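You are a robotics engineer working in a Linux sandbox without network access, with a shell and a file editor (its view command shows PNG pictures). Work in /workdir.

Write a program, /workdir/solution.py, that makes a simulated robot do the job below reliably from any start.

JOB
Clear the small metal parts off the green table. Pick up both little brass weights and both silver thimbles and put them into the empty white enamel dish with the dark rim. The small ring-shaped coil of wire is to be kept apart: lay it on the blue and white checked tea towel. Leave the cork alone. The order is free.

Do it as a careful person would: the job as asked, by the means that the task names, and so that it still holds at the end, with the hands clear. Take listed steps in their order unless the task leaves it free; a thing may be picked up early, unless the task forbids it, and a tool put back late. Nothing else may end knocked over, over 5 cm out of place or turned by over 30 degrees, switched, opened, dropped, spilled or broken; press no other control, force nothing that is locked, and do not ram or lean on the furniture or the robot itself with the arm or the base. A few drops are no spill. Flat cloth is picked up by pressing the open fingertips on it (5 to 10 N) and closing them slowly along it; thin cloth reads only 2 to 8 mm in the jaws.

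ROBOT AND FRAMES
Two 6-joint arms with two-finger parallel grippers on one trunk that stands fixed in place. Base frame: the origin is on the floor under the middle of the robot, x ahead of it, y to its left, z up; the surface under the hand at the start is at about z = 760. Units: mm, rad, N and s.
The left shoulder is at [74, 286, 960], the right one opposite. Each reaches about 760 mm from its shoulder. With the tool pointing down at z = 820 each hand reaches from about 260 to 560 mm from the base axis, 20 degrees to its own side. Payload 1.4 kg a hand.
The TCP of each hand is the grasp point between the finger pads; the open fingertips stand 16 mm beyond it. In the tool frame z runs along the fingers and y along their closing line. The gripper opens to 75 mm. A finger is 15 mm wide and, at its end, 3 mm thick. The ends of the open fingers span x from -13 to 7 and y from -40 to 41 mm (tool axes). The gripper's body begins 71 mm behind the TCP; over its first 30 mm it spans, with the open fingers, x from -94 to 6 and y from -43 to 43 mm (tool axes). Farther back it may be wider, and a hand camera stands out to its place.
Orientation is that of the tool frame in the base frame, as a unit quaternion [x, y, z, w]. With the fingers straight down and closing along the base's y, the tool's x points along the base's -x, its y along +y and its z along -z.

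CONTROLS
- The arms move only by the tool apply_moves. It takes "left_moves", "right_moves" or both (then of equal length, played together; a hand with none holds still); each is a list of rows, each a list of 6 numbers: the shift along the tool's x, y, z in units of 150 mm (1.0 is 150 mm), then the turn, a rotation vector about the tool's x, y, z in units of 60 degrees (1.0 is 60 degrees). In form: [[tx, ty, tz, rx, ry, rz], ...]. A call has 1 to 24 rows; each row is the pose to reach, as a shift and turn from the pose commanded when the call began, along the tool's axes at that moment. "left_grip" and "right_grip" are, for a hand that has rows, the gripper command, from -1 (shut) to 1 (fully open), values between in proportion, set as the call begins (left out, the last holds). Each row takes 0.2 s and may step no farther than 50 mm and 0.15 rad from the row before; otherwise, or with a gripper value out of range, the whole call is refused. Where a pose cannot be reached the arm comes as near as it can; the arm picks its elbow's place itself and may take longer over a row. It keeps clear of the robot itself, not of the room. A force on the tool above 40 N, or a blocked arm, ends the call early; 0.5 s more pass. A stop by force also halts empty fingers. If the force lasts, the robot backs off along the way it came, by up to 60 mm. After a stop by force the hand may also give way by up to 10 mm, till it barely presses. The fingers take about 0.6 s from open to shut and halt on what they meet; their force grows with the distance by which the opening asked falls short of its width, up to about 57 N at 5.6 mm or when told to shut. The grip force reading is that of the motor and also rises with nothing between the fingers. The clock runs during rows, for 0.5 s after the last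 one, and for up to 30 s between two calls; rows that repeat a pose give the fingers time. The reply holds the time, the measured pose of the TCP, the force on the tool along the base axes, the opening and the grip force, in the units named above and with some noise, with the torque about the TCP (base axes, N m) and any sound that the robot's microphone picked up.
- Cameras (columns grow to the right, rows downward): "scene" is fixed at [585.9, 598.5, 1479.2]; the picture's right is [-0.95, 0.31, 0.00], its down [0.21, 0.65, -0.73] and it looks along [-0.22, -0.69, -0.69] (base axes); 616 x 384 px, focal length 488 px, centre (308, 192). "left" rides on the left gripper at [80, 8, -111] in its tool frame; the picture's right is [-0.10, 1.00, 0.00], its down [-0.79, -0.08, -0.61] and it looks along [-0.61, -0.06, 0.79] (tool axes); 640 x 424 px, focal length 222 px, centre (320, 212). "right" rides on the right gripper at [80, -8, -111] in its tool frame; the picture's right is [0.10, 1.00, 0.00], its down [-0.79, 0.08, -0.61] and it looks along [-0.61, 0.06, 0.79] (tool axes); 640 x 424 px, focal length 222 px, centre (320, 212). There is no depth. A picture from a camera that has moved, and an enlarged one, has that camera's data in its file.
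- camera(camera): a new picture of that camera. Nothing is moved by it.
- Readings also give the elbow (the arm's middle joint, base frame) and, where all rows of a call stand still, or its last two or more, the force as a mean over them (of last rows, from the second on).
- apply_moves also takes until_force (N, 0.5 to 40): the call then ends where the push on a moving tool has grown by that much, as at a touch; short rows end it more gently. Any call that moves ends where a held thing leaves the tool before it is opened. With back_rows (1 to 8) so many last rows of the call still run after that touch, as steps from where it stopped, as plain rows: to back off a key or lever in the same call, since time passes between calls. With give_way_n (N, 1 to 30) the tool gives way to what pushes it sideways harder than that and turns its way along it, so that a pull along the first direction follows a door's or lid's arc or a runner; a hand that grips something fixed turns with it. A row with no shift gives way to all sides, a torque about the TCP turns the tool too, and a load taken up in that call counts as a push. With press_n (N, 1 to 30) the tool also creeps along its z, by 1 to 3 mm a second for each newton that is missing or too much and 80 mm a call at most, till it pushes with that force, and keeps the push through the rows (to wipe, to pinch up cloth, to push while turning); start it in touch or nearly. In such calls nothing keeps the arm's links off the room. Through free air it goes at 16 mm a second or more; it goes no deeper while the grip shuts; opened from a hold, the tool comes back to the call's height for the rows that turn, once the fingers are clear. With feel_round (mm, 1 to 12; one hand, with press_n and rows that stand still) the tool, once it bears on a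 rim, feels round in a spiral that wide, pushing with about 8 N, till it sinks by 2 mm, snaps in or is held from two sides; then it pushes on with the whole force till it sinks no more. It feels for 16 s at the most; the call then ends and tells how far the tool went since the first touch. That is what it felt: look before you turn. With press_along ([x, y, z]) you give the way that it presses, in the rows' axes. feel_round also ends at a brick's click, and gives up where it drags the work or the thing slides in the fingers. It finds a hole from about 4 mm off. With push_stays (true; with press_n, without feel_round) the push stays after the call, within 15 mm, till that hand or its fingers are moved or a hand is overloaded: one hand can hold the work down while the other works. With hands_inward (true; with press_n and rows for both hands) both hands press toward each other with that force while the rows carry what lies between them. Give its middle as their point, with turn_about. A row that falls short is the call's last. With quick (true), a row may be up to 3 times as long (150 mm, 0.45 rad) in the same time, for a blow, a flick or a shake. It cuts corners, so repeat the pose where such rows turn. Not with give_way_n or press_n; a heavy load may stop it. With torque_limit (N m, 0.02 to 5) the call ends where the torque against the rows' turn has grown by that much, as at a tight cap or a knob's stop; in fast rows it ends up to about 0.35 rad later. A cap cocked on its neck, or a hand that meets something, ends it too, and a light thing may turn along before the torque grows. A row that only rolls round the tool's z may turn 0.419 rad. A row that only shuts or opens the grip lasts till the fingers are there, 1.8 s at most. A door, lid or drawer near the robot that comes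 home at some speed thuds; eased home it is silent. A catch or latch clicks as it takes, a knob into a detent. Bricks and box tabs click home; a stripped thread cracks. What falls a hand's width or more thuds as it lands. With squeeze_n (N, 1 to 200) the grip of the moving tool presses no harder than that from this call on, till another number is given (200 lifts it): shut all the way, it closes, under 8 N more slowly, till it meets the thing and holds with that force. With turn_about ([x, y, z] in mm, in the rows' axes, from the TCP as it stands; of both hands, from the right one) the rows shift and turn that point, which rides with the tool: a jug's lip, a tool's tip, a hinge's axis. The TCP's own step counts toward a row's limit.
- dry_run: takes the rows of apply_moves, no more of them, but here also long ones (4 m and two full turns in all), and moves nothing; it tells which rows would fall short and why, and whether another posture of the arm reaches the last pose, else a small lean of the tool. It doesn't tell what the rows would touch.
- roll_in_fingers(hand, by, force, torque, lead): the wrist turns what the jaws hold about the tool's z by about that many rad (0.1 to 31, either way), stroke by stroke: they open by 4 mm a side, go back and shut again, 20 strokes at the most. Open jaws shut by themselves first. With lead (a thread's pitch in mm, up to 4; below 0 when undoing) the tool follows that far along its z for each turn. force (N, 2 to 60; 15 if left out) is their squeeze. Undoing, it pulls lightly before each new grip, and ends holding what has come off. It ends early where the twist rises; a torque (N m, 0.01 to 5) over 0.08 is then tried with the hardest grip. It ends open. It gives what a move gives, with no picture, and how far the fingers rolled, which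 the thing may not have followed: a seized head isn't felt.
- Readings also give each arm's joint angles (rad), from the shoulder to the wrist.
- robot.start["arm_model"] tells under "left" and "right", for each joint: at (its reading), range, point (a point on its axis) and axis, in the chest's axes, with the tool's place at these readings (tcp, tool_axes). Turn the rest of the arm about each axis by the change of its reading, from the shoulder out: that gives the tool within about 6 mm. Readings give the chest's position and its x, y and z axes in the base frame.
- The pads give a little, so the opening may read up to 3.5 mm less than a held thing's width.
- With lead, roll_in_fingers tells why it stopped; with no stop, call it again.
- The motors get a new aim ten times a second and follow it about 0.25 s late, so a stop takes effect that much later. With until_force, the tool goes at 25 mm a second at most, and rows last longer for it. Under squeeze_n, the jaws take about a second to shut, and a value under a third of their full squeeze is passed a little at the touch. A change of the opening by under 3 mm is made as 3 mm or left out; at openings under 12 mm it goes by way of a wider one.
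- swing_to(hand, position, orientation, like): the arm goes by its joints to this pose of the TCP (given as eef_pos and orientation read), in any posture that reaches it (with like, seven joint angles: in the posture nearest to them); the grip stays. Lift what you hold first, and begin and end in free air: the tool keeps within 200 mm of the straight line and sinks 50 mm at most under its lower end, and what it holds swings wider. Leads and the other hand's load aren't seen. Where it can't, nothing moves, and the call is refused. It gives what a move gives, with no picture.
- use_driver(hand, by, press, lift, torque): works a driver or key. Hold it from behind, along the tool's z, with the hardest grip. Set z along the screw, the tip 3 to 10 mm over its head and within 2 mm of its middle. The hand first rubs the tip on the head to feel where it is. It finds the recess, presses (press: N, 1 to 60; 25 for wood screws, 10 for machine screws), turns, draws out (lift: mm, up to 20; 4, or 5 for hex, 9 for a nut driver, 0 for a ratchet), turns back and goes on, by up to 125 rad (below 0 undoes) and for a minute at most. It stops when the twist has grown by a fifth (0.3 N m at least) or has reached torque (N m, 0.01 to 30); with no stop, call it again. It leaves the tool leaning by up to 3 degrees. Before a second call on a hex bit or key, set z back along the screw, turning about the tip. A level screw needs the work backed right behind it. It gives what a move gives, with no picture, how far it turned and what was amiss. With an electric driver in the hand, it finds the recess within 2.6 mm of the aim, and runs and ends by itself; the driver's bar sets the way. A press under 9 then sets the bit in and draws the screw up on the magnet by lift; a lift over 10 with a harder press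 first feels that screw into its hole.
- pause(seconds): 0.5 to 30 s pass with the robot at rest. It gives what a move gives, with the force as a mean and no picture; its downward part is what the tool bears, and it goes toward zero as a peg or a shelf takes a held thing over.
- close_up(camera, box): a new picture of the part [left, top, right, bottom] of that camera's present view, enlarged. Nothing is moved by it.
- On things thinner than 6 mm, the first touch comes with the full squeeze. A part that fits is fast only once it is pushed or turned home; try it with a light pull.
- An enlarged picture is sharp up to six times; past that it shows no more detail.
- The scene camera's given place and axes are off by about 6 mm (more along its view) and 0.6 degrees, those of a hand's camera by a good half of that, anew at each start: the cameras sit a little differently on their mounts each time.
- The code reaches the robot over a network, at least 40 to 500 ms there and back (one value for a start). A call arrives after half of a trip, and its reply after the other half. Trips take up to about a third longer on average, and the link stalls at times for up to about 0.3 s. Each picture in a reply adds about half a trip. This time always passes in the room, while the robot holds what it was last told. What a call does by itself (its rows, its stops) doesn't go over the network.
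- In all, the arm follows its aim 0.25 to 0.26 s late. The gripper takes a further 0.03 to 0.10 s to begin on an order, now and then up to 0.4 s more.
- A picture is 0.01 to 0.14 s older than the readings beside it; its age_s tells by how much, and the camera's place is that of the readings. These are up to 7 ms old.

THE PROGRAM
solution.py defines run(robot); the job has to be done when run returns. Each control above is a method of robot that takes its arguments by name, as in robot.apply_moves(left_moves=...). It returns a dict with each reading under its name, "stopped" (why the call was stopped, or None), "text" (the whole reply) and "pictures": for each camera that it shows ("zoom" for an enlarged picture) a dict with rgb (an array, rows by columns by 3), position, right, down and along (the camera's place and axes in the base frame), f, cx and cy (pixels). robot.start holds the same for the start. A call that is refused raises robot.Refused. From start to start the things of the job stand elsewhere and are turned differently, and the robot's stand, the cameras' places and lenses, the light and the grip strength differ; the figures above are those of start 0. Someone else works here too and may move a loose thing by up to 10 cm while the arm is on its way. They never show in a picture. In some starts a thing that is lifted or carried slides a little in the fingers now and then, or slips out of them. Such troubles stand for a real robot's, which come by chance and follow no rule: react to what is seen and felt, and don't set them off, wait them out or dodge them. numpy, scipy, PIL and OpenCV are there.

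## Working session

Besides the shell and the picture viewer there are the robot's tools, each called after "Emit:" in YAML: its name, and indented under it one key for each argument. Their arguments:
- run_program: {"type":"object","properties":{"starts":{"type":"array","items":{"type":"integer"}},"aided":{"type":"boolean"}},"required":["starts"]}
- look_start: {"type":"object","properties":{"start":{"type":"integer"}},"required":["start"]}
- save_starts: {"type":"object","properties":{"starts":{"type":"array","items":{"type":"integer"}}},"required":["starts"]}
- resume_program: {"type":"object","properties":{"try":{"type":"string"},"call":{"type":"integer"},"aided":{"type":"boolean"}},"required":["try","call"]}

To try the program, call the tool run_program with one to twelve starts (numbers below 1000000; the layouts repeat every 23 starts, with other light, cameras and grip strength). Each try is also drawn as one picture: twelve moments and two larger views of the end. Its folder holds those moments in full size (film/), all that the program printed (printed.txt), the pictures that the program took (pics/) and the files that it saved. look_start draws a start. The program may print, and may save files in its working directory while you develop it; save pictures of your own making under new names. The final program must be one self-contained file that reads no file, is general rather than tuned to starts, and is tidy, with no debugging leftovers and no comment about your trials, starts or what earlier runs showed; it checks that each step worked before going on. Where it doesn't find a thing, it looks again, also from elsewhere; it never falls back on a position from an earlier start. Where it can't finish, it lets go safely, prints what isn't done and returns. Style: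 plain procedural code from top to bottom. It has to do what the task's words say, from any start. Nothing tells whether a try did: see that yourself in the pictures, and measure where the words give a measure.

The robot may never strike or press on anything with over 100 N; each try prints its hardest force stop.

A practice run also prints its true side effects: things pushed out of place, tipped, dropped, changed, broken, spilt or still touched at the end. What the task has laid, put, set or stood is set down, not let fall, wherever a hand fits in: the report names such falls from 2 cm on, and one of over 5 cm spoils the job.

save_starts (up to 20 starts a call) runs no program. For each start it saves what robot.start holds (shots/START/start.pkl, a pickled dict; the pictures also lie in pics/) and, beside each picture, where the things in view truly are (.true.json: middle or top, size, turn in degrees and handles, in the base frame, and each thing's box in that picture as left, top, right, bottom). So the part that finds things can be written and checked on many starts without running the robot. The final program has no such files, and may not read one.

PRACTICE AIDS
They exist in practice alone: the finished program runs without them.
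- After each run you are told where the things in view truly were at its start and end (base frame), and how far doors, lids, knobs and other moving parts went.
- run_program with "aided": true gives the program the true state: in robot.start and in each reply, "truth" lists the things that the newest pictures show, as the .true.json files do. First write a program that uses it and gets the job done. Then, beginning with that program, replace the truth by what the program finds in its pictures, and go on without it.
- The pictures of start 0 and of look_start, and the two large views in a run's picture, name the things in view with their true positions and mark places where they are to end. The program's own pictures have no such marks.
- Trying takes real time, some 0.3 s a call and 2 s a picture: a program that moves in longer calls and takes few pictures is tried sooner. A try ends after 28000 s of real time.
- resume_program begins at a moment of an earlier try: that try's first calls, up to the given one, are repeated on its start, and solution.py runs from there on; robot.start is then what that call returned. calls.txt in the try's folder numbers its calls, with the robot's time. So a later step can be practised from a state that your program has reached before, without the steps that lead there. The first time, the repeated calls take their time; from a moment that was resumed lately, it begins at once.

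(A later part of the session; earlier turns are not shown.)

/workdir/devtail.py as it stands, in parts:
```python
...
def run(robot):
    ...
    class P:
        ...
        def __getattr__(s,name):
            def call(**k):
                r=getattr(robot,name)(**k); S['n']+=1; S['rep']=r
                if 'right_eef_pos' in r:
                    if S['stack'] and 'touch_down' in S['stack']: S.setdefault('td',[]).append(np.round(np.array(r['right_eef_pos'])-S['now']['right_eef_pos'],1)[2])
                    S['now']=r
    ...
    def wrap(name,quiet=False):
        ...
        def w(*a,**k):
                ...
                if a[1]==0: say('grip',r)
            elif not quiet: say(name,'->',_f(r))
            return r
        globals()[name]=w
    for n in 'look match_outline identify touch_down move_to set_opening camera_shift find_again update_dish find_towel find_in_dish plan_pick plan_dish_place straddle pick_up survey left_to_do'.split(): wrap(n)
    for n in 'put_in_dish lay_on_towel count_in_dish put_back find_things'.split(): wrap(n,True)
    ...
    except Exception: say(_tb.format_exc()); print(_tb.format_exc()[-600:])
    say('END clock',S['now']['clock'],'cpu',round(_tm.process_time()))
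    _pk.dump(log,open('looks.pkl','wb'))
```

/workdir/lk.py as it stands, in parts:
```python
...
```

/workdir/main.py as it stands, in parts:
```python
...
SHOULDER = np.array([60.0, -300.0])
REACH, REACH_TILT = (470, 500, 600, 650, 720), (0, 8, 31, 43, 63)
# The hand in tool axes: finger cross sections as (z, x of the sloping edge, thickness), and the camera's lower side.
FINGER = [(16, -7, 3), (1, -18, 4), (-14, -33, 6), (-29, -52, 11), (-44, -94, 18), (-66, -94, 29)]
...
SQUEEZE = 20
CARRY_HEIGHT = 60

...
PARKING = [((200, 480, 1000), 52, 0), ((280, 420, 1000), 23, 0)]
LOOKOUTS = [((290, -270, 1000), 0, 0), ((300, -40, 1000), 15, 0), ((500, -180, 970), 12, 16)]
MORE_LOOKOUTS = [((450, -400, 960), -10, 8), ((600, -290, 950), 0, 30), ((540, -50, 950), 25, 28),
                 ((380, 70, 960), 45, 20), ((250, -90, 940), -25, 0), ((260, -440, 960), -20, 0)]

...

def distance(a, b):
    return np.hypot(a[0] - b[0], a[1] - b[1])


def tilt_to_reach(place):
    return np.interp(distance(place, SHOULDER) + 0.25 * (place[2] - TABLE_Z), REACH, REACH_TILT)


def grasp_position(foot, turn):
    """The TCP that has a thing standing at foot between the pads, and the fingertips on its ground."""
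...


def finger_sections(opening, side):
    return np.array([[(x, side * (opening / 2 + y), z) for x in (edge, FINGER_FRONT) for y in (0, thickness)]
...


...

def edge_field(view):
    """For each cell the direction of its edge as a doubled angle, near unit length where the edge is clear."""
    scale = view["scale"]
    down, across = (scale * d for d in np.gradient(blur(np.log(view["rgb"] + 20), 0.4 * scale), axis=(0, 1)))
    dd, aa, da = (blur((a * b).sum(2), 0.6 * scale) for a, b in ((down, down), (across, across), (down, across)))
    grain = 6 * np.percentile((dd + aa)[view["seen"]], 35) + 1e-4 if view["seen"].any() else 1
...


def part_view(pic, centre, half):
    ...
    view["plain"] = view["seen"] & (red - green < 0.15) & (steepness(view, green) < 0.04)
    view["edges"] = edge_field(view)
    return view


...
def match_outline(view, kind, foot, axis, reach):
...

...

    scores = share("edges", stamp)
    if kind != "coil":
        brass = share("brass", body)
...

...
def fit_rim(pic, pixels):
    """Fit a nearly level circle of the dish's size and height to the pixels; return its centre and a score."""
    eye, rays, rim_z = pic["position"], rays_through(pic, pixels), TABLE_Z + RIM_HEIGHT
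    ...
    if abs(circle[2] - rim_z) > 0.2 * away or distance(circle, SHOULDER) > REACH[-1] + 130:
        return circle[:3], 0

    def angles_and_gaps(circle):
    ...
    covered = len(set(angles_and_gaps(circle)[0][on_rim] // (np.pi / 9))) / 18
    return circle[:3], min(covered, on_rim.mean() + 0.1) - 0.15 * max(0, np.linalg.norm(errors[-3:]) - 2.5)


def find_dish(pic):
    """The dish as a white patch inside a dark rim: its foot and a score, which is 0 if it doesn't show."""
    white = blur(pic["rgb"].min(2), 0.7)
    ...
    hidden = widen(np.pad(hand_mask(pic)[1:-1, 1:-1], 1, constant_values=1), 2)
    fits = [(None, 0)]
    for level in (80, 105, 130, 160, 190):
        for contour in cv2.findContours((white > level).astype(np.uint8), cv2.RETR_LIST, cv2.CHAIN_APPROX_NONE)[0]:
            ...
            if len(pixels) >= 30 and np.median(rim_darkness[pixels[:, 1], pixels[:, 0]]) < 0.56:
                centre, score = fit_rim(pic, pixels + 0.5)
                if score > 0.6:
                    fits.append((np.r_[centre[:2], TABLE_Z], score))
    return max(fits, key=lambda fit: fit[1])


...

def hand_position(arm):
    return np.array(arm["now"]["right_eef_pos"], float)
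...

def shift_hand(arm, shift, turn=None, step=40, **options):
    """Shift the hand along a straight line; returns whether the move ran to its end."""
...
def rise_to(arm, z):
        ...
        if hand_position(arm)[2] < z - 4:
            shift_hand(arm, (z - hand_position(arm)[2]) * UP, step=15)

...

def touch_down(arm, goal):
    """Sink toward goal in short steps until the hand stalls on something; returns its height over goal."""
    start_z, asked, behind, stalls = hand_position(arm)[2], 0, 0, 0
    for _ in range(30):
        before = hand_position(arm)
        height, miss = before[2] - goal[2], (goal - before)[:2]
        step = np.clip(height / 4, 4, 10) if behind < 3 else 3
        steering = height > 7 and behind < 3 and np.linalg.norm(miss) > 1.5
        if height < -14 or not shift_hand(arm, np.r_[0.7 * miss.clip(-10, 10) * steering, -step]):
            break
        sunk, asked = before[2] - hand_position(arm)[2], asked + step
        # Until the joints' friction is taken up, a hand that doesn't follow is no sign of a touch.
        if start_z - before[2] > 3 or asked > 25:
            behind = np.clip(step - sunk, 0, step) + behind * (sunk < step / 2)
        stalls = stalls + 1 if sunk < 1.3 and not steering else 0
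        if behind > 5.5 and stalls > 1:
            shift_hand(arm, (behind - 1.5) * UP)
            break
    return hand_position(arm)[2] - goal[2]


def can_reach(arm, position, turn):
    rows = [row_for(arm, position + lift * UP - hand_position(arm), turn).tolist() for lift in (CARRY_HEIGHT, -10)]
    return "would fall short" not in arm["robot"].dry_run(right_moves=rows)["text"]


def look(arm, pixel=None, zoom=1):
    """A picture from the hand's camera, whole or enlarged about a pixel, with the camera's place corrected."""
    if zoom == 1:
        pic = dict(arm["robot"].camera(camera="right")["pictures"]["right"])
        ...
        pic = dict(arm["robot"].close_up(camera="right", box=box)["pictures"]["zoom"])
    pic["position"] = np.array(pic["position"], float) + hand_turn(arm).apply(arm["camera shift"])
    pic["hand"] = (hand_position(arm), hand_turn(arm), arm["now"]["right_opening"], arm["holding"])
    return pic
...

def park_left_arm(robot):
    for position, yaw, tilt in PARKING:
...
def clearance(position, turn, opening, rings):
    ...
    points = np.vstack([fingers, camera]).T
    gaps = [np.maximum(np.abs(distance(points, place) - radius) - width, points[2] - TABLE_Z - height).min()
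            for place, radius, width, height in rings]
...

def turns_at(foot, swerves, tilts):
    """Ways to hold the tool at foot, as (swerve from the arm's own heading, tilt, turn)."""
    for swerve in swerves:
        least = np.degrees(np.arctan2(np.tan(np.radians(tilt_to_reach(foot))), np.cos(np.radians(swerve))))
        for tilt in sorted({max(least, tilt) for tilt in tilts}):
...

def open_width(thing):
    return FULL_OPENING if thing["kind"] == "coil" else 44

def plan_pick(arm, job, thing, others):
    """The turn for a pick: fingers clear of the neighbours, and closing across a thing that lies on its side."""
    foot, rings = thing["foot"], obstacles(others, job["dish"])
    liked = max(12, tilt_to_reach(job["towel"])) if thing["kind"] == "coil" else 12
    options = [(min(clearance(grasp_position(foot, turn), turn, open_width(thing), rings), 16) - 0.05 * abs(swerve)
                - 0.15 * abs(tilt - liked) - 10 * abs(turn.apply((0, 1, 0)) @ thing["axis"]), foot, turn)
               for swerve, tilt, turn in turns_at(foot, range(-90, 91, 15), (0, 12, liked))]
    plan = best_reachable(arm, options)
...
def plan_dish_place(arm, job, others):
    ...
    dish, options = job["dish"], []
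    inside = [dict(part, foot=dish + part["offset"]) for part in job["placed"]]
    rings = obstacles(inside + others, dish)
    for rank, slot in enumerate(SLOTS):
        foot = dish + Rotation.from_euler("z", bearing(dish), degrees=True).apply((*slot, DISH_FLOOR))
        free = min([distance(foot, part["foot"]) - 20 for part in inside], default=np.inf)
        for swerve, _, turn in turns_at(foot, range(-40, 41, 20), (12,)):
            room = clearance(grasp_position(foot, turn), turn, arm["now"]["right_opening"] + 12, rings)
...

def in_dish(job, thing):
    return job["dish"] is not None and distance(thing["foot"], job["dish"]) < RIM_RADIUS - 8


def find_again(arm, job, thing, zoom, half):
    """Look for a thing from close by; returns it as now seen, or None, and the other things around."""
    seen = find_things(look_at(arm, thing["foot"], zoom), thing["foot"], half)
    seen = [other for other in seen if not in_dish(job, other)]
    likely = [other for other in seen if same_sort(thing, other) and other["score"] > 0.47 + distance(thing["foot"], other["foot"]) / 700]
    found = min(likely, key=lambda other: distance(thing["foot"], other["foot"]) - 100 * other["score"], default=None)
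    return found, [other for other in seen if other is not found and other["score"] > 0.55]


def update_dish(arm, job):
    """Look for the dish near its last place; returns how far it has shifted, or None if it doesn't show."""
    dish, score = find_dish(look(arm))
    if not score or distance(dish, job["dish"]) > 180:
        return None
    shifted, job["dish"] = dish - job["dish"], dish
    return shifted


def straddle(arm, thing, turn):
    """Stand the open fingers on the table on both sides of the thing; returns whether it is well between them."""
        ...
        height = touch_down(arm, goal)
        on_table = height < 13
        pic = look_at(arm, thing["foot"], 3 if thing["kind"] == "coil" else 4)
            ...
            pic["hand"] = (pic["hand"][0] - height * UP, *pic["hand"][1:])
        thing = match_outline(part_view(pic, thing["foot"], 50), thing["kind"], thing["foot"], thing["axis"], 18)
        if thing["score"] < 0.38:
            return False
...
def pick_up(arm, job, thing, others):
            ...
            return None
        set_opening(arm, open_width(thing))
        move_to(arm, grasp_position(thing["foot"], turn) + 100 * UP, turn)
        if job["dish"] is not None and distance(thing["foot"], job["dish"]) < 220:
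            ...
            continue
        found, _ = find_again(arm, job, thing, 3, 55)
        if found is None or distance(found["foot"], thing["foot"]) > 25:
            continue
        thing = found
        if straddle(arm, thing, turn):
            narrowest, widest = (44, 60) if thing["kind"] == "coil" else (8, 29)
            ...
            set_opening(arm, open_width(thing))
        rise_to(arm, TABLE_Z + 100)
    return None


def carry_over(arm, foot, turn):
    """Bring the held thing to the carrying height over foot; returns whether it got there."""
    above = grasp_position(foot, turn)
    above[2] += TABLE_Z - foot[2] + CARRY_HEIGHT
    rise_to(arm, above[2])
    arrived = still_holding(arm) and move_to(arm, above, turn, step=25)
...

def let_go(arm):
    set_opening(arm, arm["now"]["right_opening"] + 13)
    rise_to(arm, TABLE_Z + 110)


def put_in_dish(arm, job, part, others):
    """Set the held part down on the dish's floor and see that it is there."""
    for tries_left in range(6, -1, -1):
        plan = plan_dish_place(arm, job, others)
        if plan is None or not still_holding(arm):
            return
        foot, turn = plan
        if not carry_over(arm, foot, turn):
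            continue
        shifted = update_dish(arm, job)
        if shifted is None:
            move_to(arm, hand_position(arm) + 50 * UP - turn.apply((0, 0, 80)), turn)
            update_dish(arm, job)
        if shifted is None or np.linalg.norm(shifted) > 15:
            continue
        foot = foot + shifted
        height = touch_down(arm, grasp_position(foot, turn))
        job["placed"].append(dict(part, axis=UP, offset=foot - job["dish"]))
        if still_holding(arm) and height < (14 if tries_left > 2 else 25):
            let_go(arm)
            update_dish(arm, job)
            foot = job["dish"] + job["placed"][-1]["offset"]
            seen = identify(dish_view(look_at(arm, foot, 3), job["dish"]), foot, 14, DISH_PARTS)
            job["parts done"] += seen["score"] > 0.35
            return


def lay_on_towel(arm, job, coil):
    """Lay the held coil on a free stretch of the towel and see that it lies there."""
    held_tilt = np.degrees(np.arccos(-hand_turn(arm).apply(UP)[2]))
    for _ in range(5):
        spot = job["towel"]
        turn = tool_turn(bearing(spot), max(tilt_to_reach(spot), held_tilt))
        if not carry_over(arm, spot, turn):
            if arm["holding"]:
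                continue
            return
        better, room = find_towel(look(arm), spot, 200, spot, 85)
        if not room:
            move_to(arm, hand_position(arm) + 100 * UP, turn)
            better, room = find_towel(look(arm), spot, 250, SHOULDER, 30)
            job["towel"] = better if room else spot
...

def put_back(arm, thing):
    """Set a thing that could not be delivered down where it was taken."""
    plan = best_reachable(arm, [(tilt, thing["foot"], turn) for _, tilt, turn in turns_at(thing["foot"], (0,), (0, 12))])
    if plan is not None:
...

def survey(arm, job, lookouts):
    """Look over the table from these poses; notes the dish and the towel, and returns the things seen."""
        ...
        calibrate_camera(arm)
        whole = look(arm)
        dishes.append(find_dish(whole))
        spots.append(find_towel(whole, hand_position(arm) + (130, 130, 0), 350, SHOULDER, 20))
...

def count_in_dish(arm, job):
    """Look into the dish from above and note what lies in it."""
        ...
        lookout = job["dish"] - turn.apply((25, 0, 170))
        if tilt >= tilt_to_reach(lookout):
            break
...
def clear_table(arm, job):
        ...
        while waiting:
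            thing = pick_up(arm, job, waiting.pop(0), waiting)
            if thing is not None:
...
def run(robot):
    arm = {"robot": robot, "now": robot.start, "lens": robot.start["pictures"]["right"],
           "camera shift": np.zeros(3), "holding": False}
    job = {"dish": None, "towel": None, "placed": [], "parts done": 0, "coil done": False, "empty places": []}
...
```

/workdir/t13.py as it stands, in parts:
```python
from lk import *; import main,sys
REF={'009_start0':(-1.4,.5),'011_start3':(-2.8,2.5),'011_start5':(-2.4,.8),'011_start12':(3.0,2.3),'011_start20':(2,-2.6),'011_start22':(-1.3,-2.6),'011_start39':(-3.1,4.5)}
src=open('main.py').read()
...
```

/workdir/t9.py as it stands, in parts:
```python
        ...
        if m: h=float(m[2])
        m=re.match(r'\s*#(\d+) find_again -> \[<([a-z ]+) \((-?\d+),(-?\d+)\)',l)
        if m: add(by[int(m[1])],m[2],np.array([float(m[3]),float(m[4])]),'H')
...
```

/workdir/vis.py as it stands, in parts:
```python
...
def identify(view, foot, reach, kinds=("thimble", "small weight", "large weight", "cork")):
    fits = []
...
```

Emit:
resume_program:
  try: "011_start39"
  call: 140
  aided: true

```text
start 39: the program ran to its end; ended at 191 s after 45 calls; force stops 0; side effects: thimble is still touched; picture: runs/015_start39/film.png
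truly, at the start (base frame, mm): coil of wire middle [373.0, -83.0, 765.0], turned -129.0 degrees; tea towel middle [449.0, 209.0, 761.0], its own corners [[325.0, 445.0, 761.0], [276.0, 25.0, 761.0], [567.0, -18.0, 767.0], [618.0, 399.0, 761.0]], 100% lying open; thimble middle [262.0, -139.0, 770.0], turned 176.0 degrees; nut dish middle [580.0, -163.0, 781.0], turned 54.0 degrees; thimble middle [447.0, -138.0, 770.0], turned -42.0 degrees; fifty gram weight middle [252.0, -193.0, 773.0], turned -27.0 degrees; twenty gram weight middle [248.0, -99.0, 770.0], turned 168.0 degrees; coffee cup middle [525.0, -459.0, 790.0], turned -120.0 degrees; saucer middle [530.0, -450.0, 769.0], turned -103.0 degrees; coffee pot middle [678.0, -350.0, 810.0], turned -10.0 degrees; coffee cup middle [525.0, -599.0, 790.0], turned -120.0 degrees
truly, at the end (base frame, mm): coil of wire middle [373.0, -83.0, 765.0], turned -129.0 degrees; tea towel middle [449.0, 209.0, 761.0], its own corners [[325.0, 445.0, 761.0], [276.0, 25.0, 761.0], [567.0, -18.0, 767.0], [618.0, 399.0, 761.0]], 100% lying open; thimble middle [262.0, -139.0, 770.0], turned 176.0 degrees; nut dish middle [580.0, -163.0, 781.0], turned 54.0 degrees; thimble middle [442.0, -169.0, 839.0], turned -43.0 degrees; fifty gram weight middle [252.0, -193.0, 773.0], turned -27.0 degrees; twenty gram weight middle [248.0, -99.0, 770.0], turned 168.0 degrees; coffee pot middle [678.0, -350.0, 810.0], turned -10.0 degrees; coffee cup middle [525.0, -459.0, 790.0], turned -120.0 degrees; saucer middle [530.0, -450.0, 769.0], turned -103.0 degrees; cork middle [730.0, -100.0, 777.0], turned -90.0 degrees; coffee pot middle [808.0, -220.0, 816.0], turned 10.0 degrees; coffee cup middle [525.0, -599.0, 790.0], turned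 -120.0 degrees; saucer middle [530.0, -590.0, 769.0], turned -98.0 degrees
start [ 433. -134.  837.] err [ 6. -7. -2.] [0.41, 0.63, 0.0, 1.56, 0.78, 1.55, -0.02]
(400, 20, 12) [ 438. -161.  854.] err [ 5. -5. -3.] [0.35, 0.55, 0.0, 1.62, 0.76, 1.57, -0.0]
(400, 50, 12) [318.   4. 854.] err [ 13. -13.  -6.] [0.87, 0.53, 0.0, 1.65, 0.74, 1.58, 0.01]
(470, 50, 12) [365.  61. 852.] err [ 13. -13.  -7.] [0.87, 0.83, 0.0, 1.15, 0.95, 1.58, -0.0]
(470, 50, 22) [362.  60. 849.] err [ 12. -13. -10.] [0.87, 0.66, 0.0, 1.47, 0.63, 1.57, -0.0]
(550, 50, 22) [414. 122. 852.] err [ 12. -14. -10.] [0.87, 1.05, 0.0, 0.77, 0.94, 1.57, -0.0]
(550, 50, 32) [414. 122. 843.] err [ 12. -13. -14.] [0.87, 0.85, 0.0, 1.21, 0.53, 1.58, 0.0]
(550, 20, 32) [ 574. -111.  855.] err [ 4. -3. -9.] [0.35, 0.81, 0.0, 1.24, 0.52, 1.57, -0.01]
(550, 20, 22) [ 575. -113.  846.] err [ 1. -5. -6.] [0.35, 1.06, 0.0, 0.76, 0.96, 1.57, 0.0]
(470, 20, 22) [ 499. -141.  847.] err [ 4. -4. -7.] [0.35, 0.66, 0.0, 1.48, 0.63, 1.57, -0.0]
(400, 20, 22) [ 437. -163.  852.] err [ 5. -5. -6.] [0.35, 0.41, 0.0, 1.86, 0.49, 1.57, -0.0]
(300, 20, 12) [ 345. -197.  851.] err [ 6. -6. -4.] [0.35, 0.2, 0.0, 2.12, 0.59, 1.57, -0.0]
(300, 20, 0) [ 339. -198.  853.] err [ 8. -6.  0.] [0.35, 0.36, 0.0, 1.92, 0.86, 1.57, 0.0]
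(400, 20, 12) [ 435. -164.  850.] err [ 5. -5. -3.] [0.35, 0.55, 0.0, 1.63, 0.75, 1.57, 0.0]
```

```bash
cd /workdir && cat > t14.py <<'E'
from lk import *
END={'009_start0':((429,-62),(420,109),228),'011_start3':((369,-116),(426,63),367),'011_start5':((389,-136),(366,54),230),'011_start12':((376,-52),(371,158),432),'011_start20':((419,-59),(463,99),308),'011_start39':((373,-83),(397,49),407)}
def fields(v):
    out={'rgb':v['edges']}
    r,g,b=v['rgb'].transpose(2,0,1)
    out['blue']=edge_field(dict(v,rgb=np.dstack([b,b,b])))
    m=np.maximum(np.maximum(r,g),b); out['max']=edge_field(dict(v,rgb=np.dstack([m,m,m])))
    m=np.maximum(1.5*b-0.5*r,np.maximum(r,g)); out['ext']=edge_field(dict(v,rgb=np.dstack([m,m,m])))
    return out
for r,(a,b,n) in END.items():
    print(r); rows={}
    for p in looks('runs/'+r):
        if p['f']<300 or p['n']>500 or not(p['stack'][0] in('survey','lay_on_towel') or p['stack'][-1] in ('find_again',)): continue
        c=np.r_[a if p['n']<n else b,760]; u=project(p,c+5*UP)
        if not(40<u[0]<600 and 40<u[1]<390) or hand_mask(p)[int(u[1]),int(u[0])]: continue
        half=240 if p['stack'][0]=='survey' else 130
        v=part_view(p,c,half); s=''
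        for k,e in fields(v).items():
            v['edges']=e; m=match_outline(v,'coil',c,UP,45); w=match_outline(v,'coil',c,UP,half)
            s+=f" {k} {m['score']:.2f}"+(f"({w['score']:.2f})" if w['score']>m['score']+.01 else '      ')
        print('  ',p['n'],p['stack'][-1][:6],'towel' if p['n']>n else 'table',s)
E
python t14.py
```

```text
009_start0
   11 survey table  rgb 0.73       blue 0.69       max 0.75       ext 0.75      
   16 survey table  rgb 0.85       blue 0.85       max 0.84       ext 0.84      
   108 find_a table  rgb 0.78       blue 0.79       max 0.79       ext 0.79      
   112 find_a table  rgb 0.77       blue 0.75       max 0.78       ext 0.78      
   151 find_a table  rgb 0.76       blue 0.75       max 0.77       ext 0.77      
   197 find_a table  rgb 0.82       blue 0.79       max 0.83       ext 0.83      
   201 find_a table  rgb 0.76       blue 0.73       max 0.78       ext 0.78      
   262 lay_on towel  rgb 0.74       blue 0.77       max 0.71       ext 0.72      
   275 survey towel  rgb 0.61       blue 0.73       max 0.62       ext 0.68      
011_start3
   4 survey table  rgb 0.80       blue 0.81       max 0.77       ext 0.77      
   7 survey table  rgb 0.77       blue 0.79       max 0.75       ext 0.75      
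   10 survey table  rgb 0.82       blue 0.81       max 0.86       ext 0.86      
   242 find_a table  rgb 0.76       blue 0.76       max 0.77       ext 0.77      
   336 find_a table  rgb 0.86       blue 0.84       max 0.88       ext 0.88      
   340 find_a table  rgb 0.80       blue 0.76       max 0.82       ext 0.82      
   401 lay_on towel  rgb 0.80       blue 0.80       max 0.80       ext 0.80      
   411 survey towel  rgb 0.65       blue 0.66       max 0.65       ext 0.65      
   416 survey towel  rgb 0.78       blue 0.79       max 0.77       ext 0.77      
011_start5
   4 survey table  rgb 0.80       blue 0.81       max 0.81       ext 0.81      
   7 survey table  rgb 0.72       blue 0.73       max 0.74       ext 0.74      
   10 survey table  rgb 0.79       blue 0.76       max 0.81       ext 0.81      
   86 find_a table  rgb 0.83       blue 0.83       max 0.83       ext 0.83      
   130 find_a table  rgb 0.80       blue 0.80       max 0.81       ext 0.81      
   222 find_a table  rgb 0.81       blue 0.79       max 0.83       ext 0.83      
   226 find_a table  rgb 0.82       blue 0.78       max 0.83       ext 0.83      
   261 lay_on towel  rgb 0.68       blue 0.71       max 0.66       ext 0.66      
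   266 survey towel  rgb 0.61       blue 0.68       max 0.61       ext 0.64      
   270 survey towel  rgb 0.65       blue 0.72       max 0.65       ext 0.68      
011_start12
   7 survey table  rgb 0.77       blue 0.77       max 0.78       ext 0.78      
   12 survey table  rgb 0.78       blue 0.75       max 0.80       ext 0.80      
   23 find_a table  rgb 0.82       blue 0.81       max 0.82       ext 0.82      
   200 find_a table  rgb 0.69       blue 0.68       max 0.71       ext 0.71      
   257 find_a table  rgb 0.69(0.71) blue 0.69(0.70) max 0.70(0.72) ext 0.70(0.72)
   298 find_a table  rgb 0.30       blue 0.30       max 0.30       ext 0.30      
   381 find_a table  rgb 0.81       blue 0.80       max 0.82       ext 0.82      
   384 find_a table  rgb 0.81       blue 0.78       max 0.83       ext 0.83      
   450 lay_on towel  rgb 0.67(0.70) blue 0.71(0.74) max 0.66(0.70) ext 0.67(0.71)
   455 survey towel  rgb 0.58       blue 0.63       max 0.58       ext 0.59      
   461 survey towel  rgb 0.54(0.63) blue 0.65(0.70) max 0.52(0.61) ext 0.55(0.63)
011_start20
   7 survey table  rgb 0.64       blue 0.66       max 0.65       ext 0.65      
   11 survey table  rgb 0.77       blue 0.77       max 0.78       ext 0.78      
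   84 find_a table  rgb 0.82       blue 0.82       max 0.82       ext 0.82      
   138 find_a table  rgb 0.81       blue 0.79       max 0.82       ext 0.82      
   142 find_a table  rgb 0.77       blue 0.75       max 0.78       ext 0.78      
   188 find_a table  rgb 0.65       blue 0.66       max 0.65       ext 0.65      
   192 find_a table  rgb 0.81       blue 0.81       max 0.81       ext 0.81      
   243 find_a table  rgb 0.52(0.75) blue 0.53(0.75) max 0.53(0.76) ext 0.53(0.76)
   257 survey table  rgb 0.68       blue 0.70       max 0.69       ext 0.69      
   261 survey table  rgb 0.75       blue 0.76       max 0.77       ext 0.77      
   266 survey table  rgb 0.61       blue 0.62       max 0.61       ext 0.61      
   274 find_a table  rgb 0.81       blue 0.81       max 0.81       ext 0.81      
   278 find_a table  rgb 0.78       blue 0.77       max 0.79       ext 0.79      
   345 lay_on towel  rgb 0.63       blue 0.72       max 0.62       ext 0.72      
   358 survey towel  rgb 0.63       blue 0.67       max 0.62       ext 0.68      
011_start39
   7 survey table  rgb 0.75       blue 0.76       max 0.75       ext 0.75      
   12 survey table  rgb 0.80       blue 0.77       max 0.81       ext 0.81      
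   81 find_a table  rgb 0.84       blue 0.85       max 0.84       ext 0.84      
   166 find_a table  rgb 0.82       blue 0.82       max 0.83       ext 0.83      
   227 find_a table  rgb 0.72(0.78) blue 0.69(0.76) max 0.72(0.79) ext 0.72(0.79)
   234 find_a table  rgb 0.71       blue 0.72       max 0.72       ext 0.72      
   301 find_a table  rgb 0.18(0.72) blue 0.21(0.73) max 0.21(0.75) ext 0.20(0.75)
   312 find_a table  rgb 0.73       blue 0.72       max 0.74       ext 0.74      
   315 find_a table  rgb 0.66       blue 0.63       max 0.67       ext 0.67      
   377 find_a table  rgb 0.84       blue 0.81       max 0.86       ext 0.86      
   381 find_a table  rgb 0.80       blue 0.76       max 0.82       ext 0.82      
   417 survey towel  rgb 0.25(0.47) blue 0.29(0.48) max 0.25(0.44) ext 0.29(0.44)
   423 survey towel  rgb 0.54       blue 0.60       max 0.52       ext 0.58      
   428 survey towel  rgb 0.57       blue 0.67       max 0.63       ext 0.68      
   450 survey towel  rgb 0.47       blue 0.53       max 0.48       ext 0.52      
   455 survey towel  rgb 0.48       blue 0.56       max 0.49       ext 0.56      
   498 find_a towel  rgb 0.54       blue 0.64       max 0.58       ext 0.64      
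```

```bash
cd /workdir && cp main.py main_v1.py && python - <<'E'
s=open('main.py').read()
def rep(a,b):
    global s
    assert s.count(a)==1,(s.count(a),a)
    s=s.replace(a,b)
def between(a,b,new):
    global s
    i=s.index(a); j=s.index(b,i); s=s[:i]+new+s[j:]
rep('''REACH, REACH_TILT = (470, 500, 600, 650, 720), (0, 8, 31, 43, 63)
''','''REACH, REACH_TILT = (400, 500, 550, 600, 650, 720), (-10, 13, 24, 34, 44, 63)
WRIST_LENGTH = 240
''')
rep('''LOOKOUTS = [((290, -270, 1000), 0, 0), ((300, -40, 1000), 15, 0), ((500, -180, 970), 12, 16)]
MORE_LOOKOUTS = [((450, -400, 960), -10, 8), ((600, -290, 950), 0, 30), ((540, -50, 950), 25, 28),
                 ((380, 70, 960), 45, 20), ((250, -90, 940), -25, 0), ((260, -440, 960), -20, 0)]''',
'''LOOKOUTS = [((495, -180, 970), 12, 18), ((300, -50, 990), 15, 4), ((290, -270, 1000), 0, 0)]
MORE_LOOKOUTS = [((450, -400, 960), -10, 8), ((580, -290, 950), 0, 33), ((520, -60, 950), 25, 33),
                 ((370, 60, 960), 45, 24), ((250, -90, 940), -25, 0), ((260, -440, 960), -20, 0)]''')
rep("CARRY_HEIGHT = 60","CARRY_HEIGHT = 58")
between("def tilt_to_reach","def grasp_position",'')
rep('''def finger_sections(''','''def raised(position, turn, z):
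    """The position lifted to z. High up it is also drawn back along the fingers, to keep the elbow bent."""
    fingers = turn.apply(UP)
    return np.r_[position[:2] + max(0, z - max(position[2], TABLE_Z + 75)) * fingers[:2] / fingers[2], z]


def finger_sections(''')
rep('''def edge_field(view):''','''def edge_field(view, channels):''')
rep('''    down, across = (scale * d for d in np.gradient(blur(np.log(view["rgb"] + 20), 0.4 * scale), axis=(0, 1)))
''','''    light = blur(np.log(view["rgb"][..., channels] + 20), 0.4 * scale)
    down, across = np.gradient(scale * light, axis=(0, 1))
''')
rep('''    view["edges"] = edge_field(view)
''','''    view["edges"] = edge_field(view, [0, 1, 2])
    view["blue edges"] = edge_field(view, [2, 2, 2])  # the towel's checks hardly show in these
''')
rep('''    scores = share("edges", stamp)
''','''    scores = share("blue edges" if kind == "coil" else "edges", stamp)
''')
rep('''    """Fit a nearly level circle of the dish's size and height to the pixels; return its centre and a score."""''',
'''    """Fit a nearly level circle of the dish's size and height to the pixels; return its centre, slopes and score."""''')
rep("        return circle[:3], 0\n","        return circle[:3], circle[3:], 0\n")
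rep('''    return circle[:3], min(covered, on_rim.mean() + 0.1) - 0.15 * max(0, np.linalg.norm(errors[-3:]) - 2.5)
''','''    score = min(covered, on_rim.mean() + 0.1) - 0.15 * max(0, np.linalg.norm(errors[-3:]) - 2.5)
    return circle[:3], circle[3:], score
''')
rep('''    """The dish as a white patch inside a dark rim: its foot and a score, which is 0 if it doesn't show."""''',
'''    """The dish as a white patch inside a dark rim, with its foot, its rim's slopes and a score; or None."""''')
rep("    fits = [(None, 0)]\n","    fits = []\n")
rep('''                centre, score = fit_rim(pic, pixels + 0.5)
                if score > 0.6:
                    fits.append((np.r_[centre[:2], TABLE_Z], score))
    return max(fits, key=lambda fit: fit[1])
''','''                centre, slopes, score = fit_rim(pic, pixels + 0.5)
                fits.append({"foot": centre - RIM_HEIGHT * UP, "slopes": slopes, "score": score})
    return max((fit for fit in fits if fit["score"] > 0.6), key=lambda fit: fit["score"], default=None)
''')
between("def hand_position","def shift_hand",'''def read_pose(arm):
    return np.array(arm["now"]["right_eef_pos"], float), Rotation.from_quat(arm["now"]["right_orientation"])


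def lean_at(arm, place):
    """The turn from the hand's orientation as read to its true one, with the arm pointing at place."""
    return Rotation.from_rotvec(heading(place).apply(arm["lean"]), degrees=True)


def hand_turn(arm):
    position, turn = read_pose(arm)
    return lean_at(arm, position) * turn


def hand_position(arm):
    """The TCP as read, at the height that the wrist's lean gives it."""
    position, turn = read_pose(arm)
    return position + WRIST_LENGTH * (hand_turn(arm).apply(UP) - turn.apply(UP)) * UP


def tilt_to_reach(arm, place):
    return np.interp(distance(place, SHOULDER) + 0.25 * (place[2] - TABLE_Z), REACH, REACH_TILT) - arm["lean"][1]


def row_for(arm, shift, turn):
    """A shift in base axes and a turn to the given true orientation, as one row in the tool's axes."""
    position, as_read = read_pose(arm)
    goal = as_read if turn is None else lean_at(arm, position + shift).inv() * turn
    return np.r_[as_read.inv().apply(shift) / 150, (as_read.inv() * goal).as_rotvec(degrees=True) / 60]


''')
rep('''def distance(a, b):''','''def heading(place):
    return Rotation.from_euler("z", bearing(place), degrees=True)


def distance(a, b):''')
rep('''            shift_hand(arm, (z - hand_position(arm)[2]) * UP, step=15)''','''            shift_hand(arm, raised(hand_position(arm), hand_turn(arm), z) - hand_position(arm), step=15)''')
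between("def touch_down","def look(",'''def touch_down(arm, goal):
    """Steer down to goal in short steps, and press lightly on what the hand meets; returns its height over goal."""
    start_z, behind = hand_position(arm)[2], 0
    for _ in range(16):
        before = hand_position(arm)
        height, miss = before[2] - goal[2], (goal - before)[:2]
        step = np.clip(height / 4, 5, 10)
        aside = 0.7 * miss.clip(-10, 10) * (np.linalg.norm(miss) > 1.5 and behind < 4)
        # At first the joints' friction has to be taken up, and a hand that stays behind is no sign of a touch.
        if height < 9 or behind > (9 if start_z - before[2] > 3 else 22) or not shift_hand(arm, np.r_[aside, -step]):
            break
        sunk = before[2] - hand_position(arm)[2]
        behind = behind + step - max(sunk, 0) if sunk < step / 3 else 0
    if not arm["now"]["stopped"]:
        rows = int(np.clip((hand_position(arm)[2] - goal[2]) / 3 + 9, 8, 24))
        arm["now"] = arm["robot"].apply_moves(right_moves=[[0.0] * 6] * rows, press_n=3,
                                              press_along=read_pose(arm)[1].inv().apply(-UP).tolist())
        shift_hand(arm, 3 * UP)
    return hand_position(arm)[2] - goal[2]


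def can_reach(arm, position, turn):
    """Whether the arm can take this pose, a little lower, and at carrying height with some reach to spare."""
    shifts = (heading(position).apply((12, 0, CARRY_HEIGHT)), -10 * UP)
    rows = [row_for(arm, position + shift - hand_position(arm), turn).tolist() for shift in shifts]
    return "would fall short" not in arm["robot"].dry_run(right_moves=rows)["text"]


''')
rep('''    pic["position"] = np.array(pic["position"], float) + hand_turn(arm).apply(arm["camera shift"])
''','''    position, turn = read_pose(arm)
    lean = lean_at(arm, position)
    pic["position"] = hand_position(arm) + lean.apply(pic["position"] - position + turn.apply(arm["camera shift"]))
    pic["right"], pic["down"], pic["along"] = lean.apply(camera_axes(pic))
''')
rep('''def park_left_arm(''','''def sight_dish(arm):
    """A whole picture and the dish in it, or None. The first good sight of the level rim tells the hand's lean."""
    pic = look(arm)
    dish = find_dish(pic)
    if dish is None or dish["score"] < 0.82 or arm["lean"].any():
        return pic, dish
    slope_x, slope_y = np.degrees(dish["slopes"])
    arm["lean"] = heading(hand_position(arm)).inv().apply((-slope_y, slope_x, 0))
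    pic = look(arm)
    return pic, find_dish(pic)


def park_left_arm(''')
rep('''    gaps = [np.maximum(np.abs(distance(points, place) - radius) - width, points[2] - TABLE_Z - height).min()''',
'''    gaps = [np.maximum(np.abs(distance(points, place) - radius) - width, points[2] - place[2] - height).min()''')
rep("def turns_at(foot, swerves, tilts):","def turns_at(arm, foot, swerves, tilts):")
rep("np.tan(np.radians(tilt_to_reach(foot)))","np.tan(np.radians(tilt_to_reach(arm, foot)))")
rep('''    liked = max(12, tilt_to_reach(job["towel"])) if thing["kind"] == "coil" else 12''','''    liked = max(5, tilt_to_reach(arm, job["towel"]) - 8) if thing["kind"] == "coil" else 12''')
rep("turns_at(foot, range(-90, 91, 15), (0, 12, liked))","turns_at(arm, foot, range(-90, 91, 15), (0, 12, liked))")
rep('''dish + Rotation.from_euler("z", bearing(dish), degrees=True).apply((*slot, DISH_FLOOR))''','''dish + heading(dish).apply((*slot, DISH_FLOOR))''')
rep("turns_at(foot, range(-40, 41, 20), (12,))","turns_at(arm, foot, range(-40, 41, 20), (12,))")
rep('''turns_at(thing["foot"], (0,), (0, 12))''','''turns_at(arm, thing["foot"], (0,), (0, 12))''')
rep('''    dish, score = find_dish(look(arm))
    if not score or distance(dish, job["dish"]) > 180:
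        return None
    shifted, job["dish"] = dish - job["dish"], dish
''','''    _, dish = sight_dish(arm)
    if dish is None or distance(dish["foot"], job["dish"]) > 180:
        return None
    shifted, job["dish"] = dish["foot"] - job["dish"], dish["foot"]
''')
rep("on_table = height < 13","on_table = height < 11")
rep('''        move_to(arm, grasp_position(thing["foot"], turn) + 100 * UP, turn)''','''        move_to(arm, raised(grasp_position(thing["foot"], turn), turn, TABLE_Z + 117), turn)''')
rep('''    above = grasp_position(foot, turn)
    above[2] += TABLE_Z - foot[2] + CARRY_HEIGHT
''','''    above = grasp_position(foot, turn) + CARRY_HEIGHT * UP
''')
rep('''def let_go(arm):
''','''def let_go(arm):
    shift_hand(arm, 3 * UP)
''')
rep("height < (14 if tries_left > 2 else 25)","height < (10 if tries_left > 2 else 20)")
rep("max(tilt_to_reach(spot), held_tilt))","max(tilt_to_reach(arm, spot), held_tilt))")
rep('''            move_to(arm, hand_position(arm) + 100 * UP, turn)
''','''            rise_to(arm, TABLE_Z + 180)
''')
rep('''            move_to(arm, hand_position(arm) + 50 * UP - turn.apply((0, 0, 80)), turn)
''','''            rise_to(arm, TABLE_Z + 190)
''')
between("        whole = look(arm)\n","def count_in_dish",'''        whole, dish = sight_dish(arm)
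        dishes += [dish] if dish else []
        spots.append(find_towel(whole, hand_position(arm) + (130, 130, 0), 350, SHOULDER, 20))
        for pixel in ((180, 106), (460, 106)):
            tile = look(arm, np.array(pixel), 2)
            ray = rays_through(whole, pixel)[0]
            seen = find_things(tile, tile["position"] + ray * (TABLE_Z - tile["position"][2]) / ray[2], 240)
            things += [thing for thing in seen if not (dish and distance(thing["foot"], dish["foot"]) < RIM_RADIUS)]
    if dishes:
        job["dish"] = max(dishes, key=lambda dish: dish["score"])["foot"]
    spot, room = max(spots, key=lambda found: found[1])
    if room and not job["coil done"]:
        job["towel"] = spot
    return distinct([thing for thing in things if not in_dish(job, thing)], 25)


''')
rep("if tilt >= tilt_to_reach(lookout):","if tilt >= tilt_to_reach(arm, lookout):")
rep('''           "camera shift": np.zeros(3), "holding": False}''','''           "camera shift": np.zeros(3), "lean": np.zeros(3), "holding": False}''')
open('main.py','w').write(s)
d=open('devtail.py').read()
d=d.replace("if 'right_eef_pos' in r:\n","if 'right_eef_pos' in r and name in('apply_moves','pause','swing_to'):\n                    S['mf']=max(S.get('mf',(0,)),(round(float(np.linalg.norm(r['right_ft_force']))),S['n'],round(r['right_joint angles'][3],2)))\n")
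d=d.replace("            elif not quiet:","            elif name=='sight_dish':\n                if S.get('lean') is not a[0]['lean'] or S['stack'][-1]=='survey': say('dish',r[1] and (r[1]['foot'].round(),round(r[1]['score'],2)),'lean',a[0]['lean'].round(1)); S['lean']=a[0]['lean']\n            elif not quiet:")
d=d.replace("'look match_outline","'sight_dish look match_outline").replace("'cpu',round(_tm.process_time())","'cpu',round(_tm.process_time()),'max force',S['mf']")
open('devtail.py','w').write(d)
E
cat main.py > solution.py; cat >> solution.py <<'E'

def run(robot):
    arm = {"robot": robot, "now": robot.pause(seconds=1), "lens": None,
           "camera shift": np.array([5.,0,0]), "lean": np.array([-2.6,5.6,0]), "holding": False}
    r=robot.camera(camera='right'); print(list(r))
    arm['lens']=r['pictures']['right']; robot.start=dict(arm['now'])
    job = {"dish": np.array([590,-150,760.]), "towel": np.array([400,110,760.]), "placed": [], "parts done": 0, "coil done": False, "empty places": []}
    t=pick_up(arm,job,dict(kind='coil',foot=np.array([410,80,760.]),axis=UP,score=1),[]); print(t)
    lay_on_towel(arm,job,t); print(job)
E
```

```text
(no output)
```

Emit:
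resume_program:
  try: "011_start39"
  call: 410
  aided: true

```text
start 39: the program ran to its end; ended at 459 s after 49 calls; force stops 0; side effects: none; picture: runs/016_start39/film.png
truly, at the start (base frame, mm): coil of wire middle [373.0, -83.0, 765.0], turned -129.0 degrees; tea towel middle [449.0, 209.0, 761.0], its own corners [[325.0, 445.0, 761.0], [276.0, 25.0, 761.0], [567.0, -18.0, 767.0], [618.0, 399.0, 761.0]], 100% lying open; thimble middle [262.0, -139.0, 770.0], turned 176.0 degrees; nut dish middle [580.0, -163.0, 781.0], turned 54.0 degrees; thimble middle [447.0, -138.0, 770.0], turned -42.0 degrees; fifty gram weight middle [252.0, -193.0, 773.0], turned -27.0 degrees; twenty gram weight middle [248.0, -99.0, 770.0], turned 168.0 degrees; coffee cup middle [525.0, -459.0, 790.0], turned -120.0 degrees; saucer middle [530.0, -450.0, 769.0], turned -103.0 degrees; coffee pot middle [678.0, -350.0, 810.0], turned -10.0 degrees; coffee cup middle [525.0, -599.0, 790.0], turned -120.0 degrees
truly, at the end (base frame, mm): coil of wire middle [365.0, 94.0, 765.0], turned -109.0 degrees; tea towel middle [451.0, 208.0, 761.0], its own corners [[324.0, 441.0, 761.0], [279.0, 26.0, 761.0], [567.0, -20.0, 761.0], [618.0, 399.0, 761.0]], 100% lying open; nut dish middle [581.0, -158.0, 781.0], turned 57.0 degrees; wire fridge shelf middle [680.0, 271.0, 772.0], turned -89.0 degrees; wire fridge shelf middle [694.0, 265.0, 782.0], turned -88.0 degrees; crisper cover middle [690.0, 265.0, 764.0], turned -89.0 degrees; cork middle [730.0, -100.0, 777.0], turned -90.0 degrees
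['stopped', 'text', 'taken', 'truth', 'pictures']
{'kind': 'coil', 'foot': array([404.20588235, 123.47058824, 760.        ]), 'axis': array([0., 0., 1.]), 'score': 0.7654605709039827}
{'dish': array([ 590., -150.,  760.]), 'towel': array([355., 112., 760.]), 'placed': [], 'parts done': 0, 'coil done': np.True_, 'empty places': []}
```

```bash
cd /workdir && python - <<'E'
s=open('main.py').read()
def rep(a,b):
    global s
    assert s.count(a)==1,(s.count(a),a)
    s=s.replace(a,b)
def between(a,b,new):
    global s
    i=s.index(a); j=s.index(b,i); s=s[:i]+new+s[j:]
between("def open_width","def plan_pick",'''def in_dish(job, thing):
    return job["dish"] is not None and distance(thing["foot"], job["dish"]) < RIM_RADIUS - 8


def placed_parts(job):
    return [dict(part, foot=job["dish"] + part["offset"]) for part in job["placed"]]


def open_width(job, thing):
    return FULL_OPENING if thing["kind"] == "coil" else 34 if in_dish(job, thing) else 44


''')
rep('''    foot, rings = thing["foot"], obstacles(others, job["dish"])
''','''    foot, opening, rings = thing["foot"], open_width(job, thing), obstacles(others + placed_parts(job), job["dish"])
''')
rep("turn, open_width(thing), rings), 16)","turn, opening, rings), 16)")
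rep('''    inside = [dict(part, foot=dish + part["offset"]) for part in job["placed"]]
''','''    inside = placed_parts(job)
''')
between("def in_dish(job, thing):\n    return job[\"dish\"] is not None and distance(thing[\"foot\"], job[\"dish\"]) < RIM_RADIUS - 8\n\n\ndef find_again","def update_dish",'''def strays_in_dish(job, pic, kind):
    """The parts of this kind's metal that lie in the dish where none was set down."""
    def same_metal(parts):
        return [part for part in parts if (part["kind"] == "thimble") == (kind == "thimble")]

    return [part for part in same_metal(find_in_dish(pic, job["dish"]))
            if all(distance(part["foot"], placed["foot"]) > 14 for placed in same_metal(placed_parts(job)))]


def find_again(arm, job, thing, zoom, half):
    """Look for a thing from close by; returns it as now seen, or None, and the other things around."""
    pic = look_at(arm, thing["foot"], zoom)
    seen = [other for other in find_things(pic, thing["foot"], half) if other["kind"] == "coil" or not in_dish(job, other)]
    if thing.get("slipped") and thing["kind"] in DISH_PARTS and distance(thing["foot"], job["dish"]) < half:
        seen += strays_in_dish(job, pic, thing["kind"])
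    likely = [other for other in seen
              if same_sort(thing, other) and other["score"] > 0.47 + distance(thing["foot"], other["foot"]) / 700]
    found = min(likely, key=lambda other: distance(thing["foot"], other["foot"]) - 100 * other["score"], default=None)
    return found and {**thing, **found}, [other for other in seen if other is not found and other["score"] > 0.55]


''')
rep("def straddle(arm, thing, turn):","def straddle(arm, job, thing, turn):")
rep('''        thing = match_outline(part_view(pic, thing["foot"], 50), thing["kind"], thing["foot"], thing["axis"], 18)
''','''        view = dish_view(pic, job["dish"]) if in_dish(job, thing) else part_view(pic, thing["foot"], 50)
        thing = match_outline(view, thing["kind"], thing["foot"], thing["axis"], 18)
''')
rep("if straddle(arm, thing, turn):","if straddle(arm, job, thing, turn):")
rep('''        set_opening(arm, open_width(thing))
        move_to''','''        set_opening(arm, 50)
        move_to''')
rep('''        found, _ = find_again(arm, job, thing, 3, 55)
''','''        set_opening(arm, open_width(job, thing))
        found, _ = find_again(arm, job, thing, 3, 55)
''')
rep("            set_opening(arm, open_width(thing))\n","            set_opening(arm, open_width(job, thing))\n")
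rep("        set_opening(arm, 50)\n","")
between("def put_in_dish","def put_back",'''def put_in_dish(arm, job, part, others):
    """Set the held part down on the dish's floor and see that it is there; returns whether it was set down."""
    for tries_left in range(6, -1, -1):
        plan = plan_dish_place(arm, job, others)
        if plan is None or not still_holding(arm):
            break
        foot, turn = plan
        if not carry_over(arm, foot, turn):
            continue
        shifted = update_dish(arm, job)
        if shifted is None:
            rise_to(arm, TABLE_Z + 190)
            update_dish(arm, job)
        if shifted is None or np.linalg.norm(shifted) > 15:
            continue
        foot = foot + shifted
        height = touch_down(arm, grasp_position(foot, turn))
        if not still_holding(arm):
            break
        job["placed"].append(dict(part, axis=UP, offset=foot - job["dish"]))
        if height < (10 if tries_left > 2 else 20):
            let_go(arm)
            update_dish(arm, job)
            foot = placed_parts(job)[-1]["foot"]
            seen = identify(dish_view(look_at(arm, foot, 3), job["dish"]), foot, 14, DISH_PARTS)
            if seen["score"] > 0.35:
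                job["placed"][-1]["offset"] = seen["foot"] - job["dish"]
                job["parts done"] += 1
            return True
    return False


def lay_on_towel(arm, job):
    """Lay the held coil on a free stretch of the towel and see that it is there; returns whether it was laid."""
    held_tilt = np.degrees(np.arccos(-hand_turn(arm).apply(UP)[2]))
    job["coil done"] = False
    for _ in range(5):
        spot = job["towel"]
        turn = tool_turn(bearing(spot), max(tilt_to_reach(arm, spot), held_tilt))
        if not still_holding(arm) or not carry_over(arm, spot, turn):
            continue
        better, room = find_towel(look(arm), spot, 200, spot, 85)
        if not room:
            rise_to(arm, TABLE_Z + 180)
            better, room = find_towel(look(arm), spot, 250, SHOULDER, 30)
            job["towel"] = better if room else spot
            continue
        job["towel"] = better
        if distance(better, spot) < 20 and touch_down(arm, grasp_position(better, turn)) < 15 and still_holding(arm):
            let_go(arm)
            seen = match_outline(part_view(look_at(arm, better, 2), better, 70), "coil", better, UP, 30)
            job["coil done"] = seen["score"] > 0.4 and distance(seen["foot"], better) < room - 30
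            return True
    return False


''')
rep('''def survey(''','''def deliver(arm, job, thing, others):
    """Pick a thing up and set it down where it belongs. What slips out on the way is picked up anew."""
    for _ in range(3):
        thing = pick_up(arm, job, thing, others)
        if thing is None:
            return
        others[:] = [other for other in others if distance(other["foot"], thing["foot"]) > 20]
        if lay_on_towel(arm, job) if thing["kind"] == "coil" else put_in_dish(arm, job, thing, others):
            return
        if still_holding(arm):
            put_back(arm, thing)
            return
        thing = dict(thing, foot=np.r_[hand_position(arm)[:2], TABLE_Z], slipped=True)
        rise_to(arm, TABLE_Z + 100)


def survey(''')
between('''            thing = pick_up(arm, job, waiting.pop(0), waiting)''','''            rise_to(arm, TABLE_Z + 100)


def run''','''            deliver(arm, job, waiting.pop(0), waiting)
''')
open('main.py','w').write(s)
E
cat main.py devtail.py > solution.py; python -c "import solution"; python -m pyflakes main.py
```

```text
python3.13: No module named pyflakes
```

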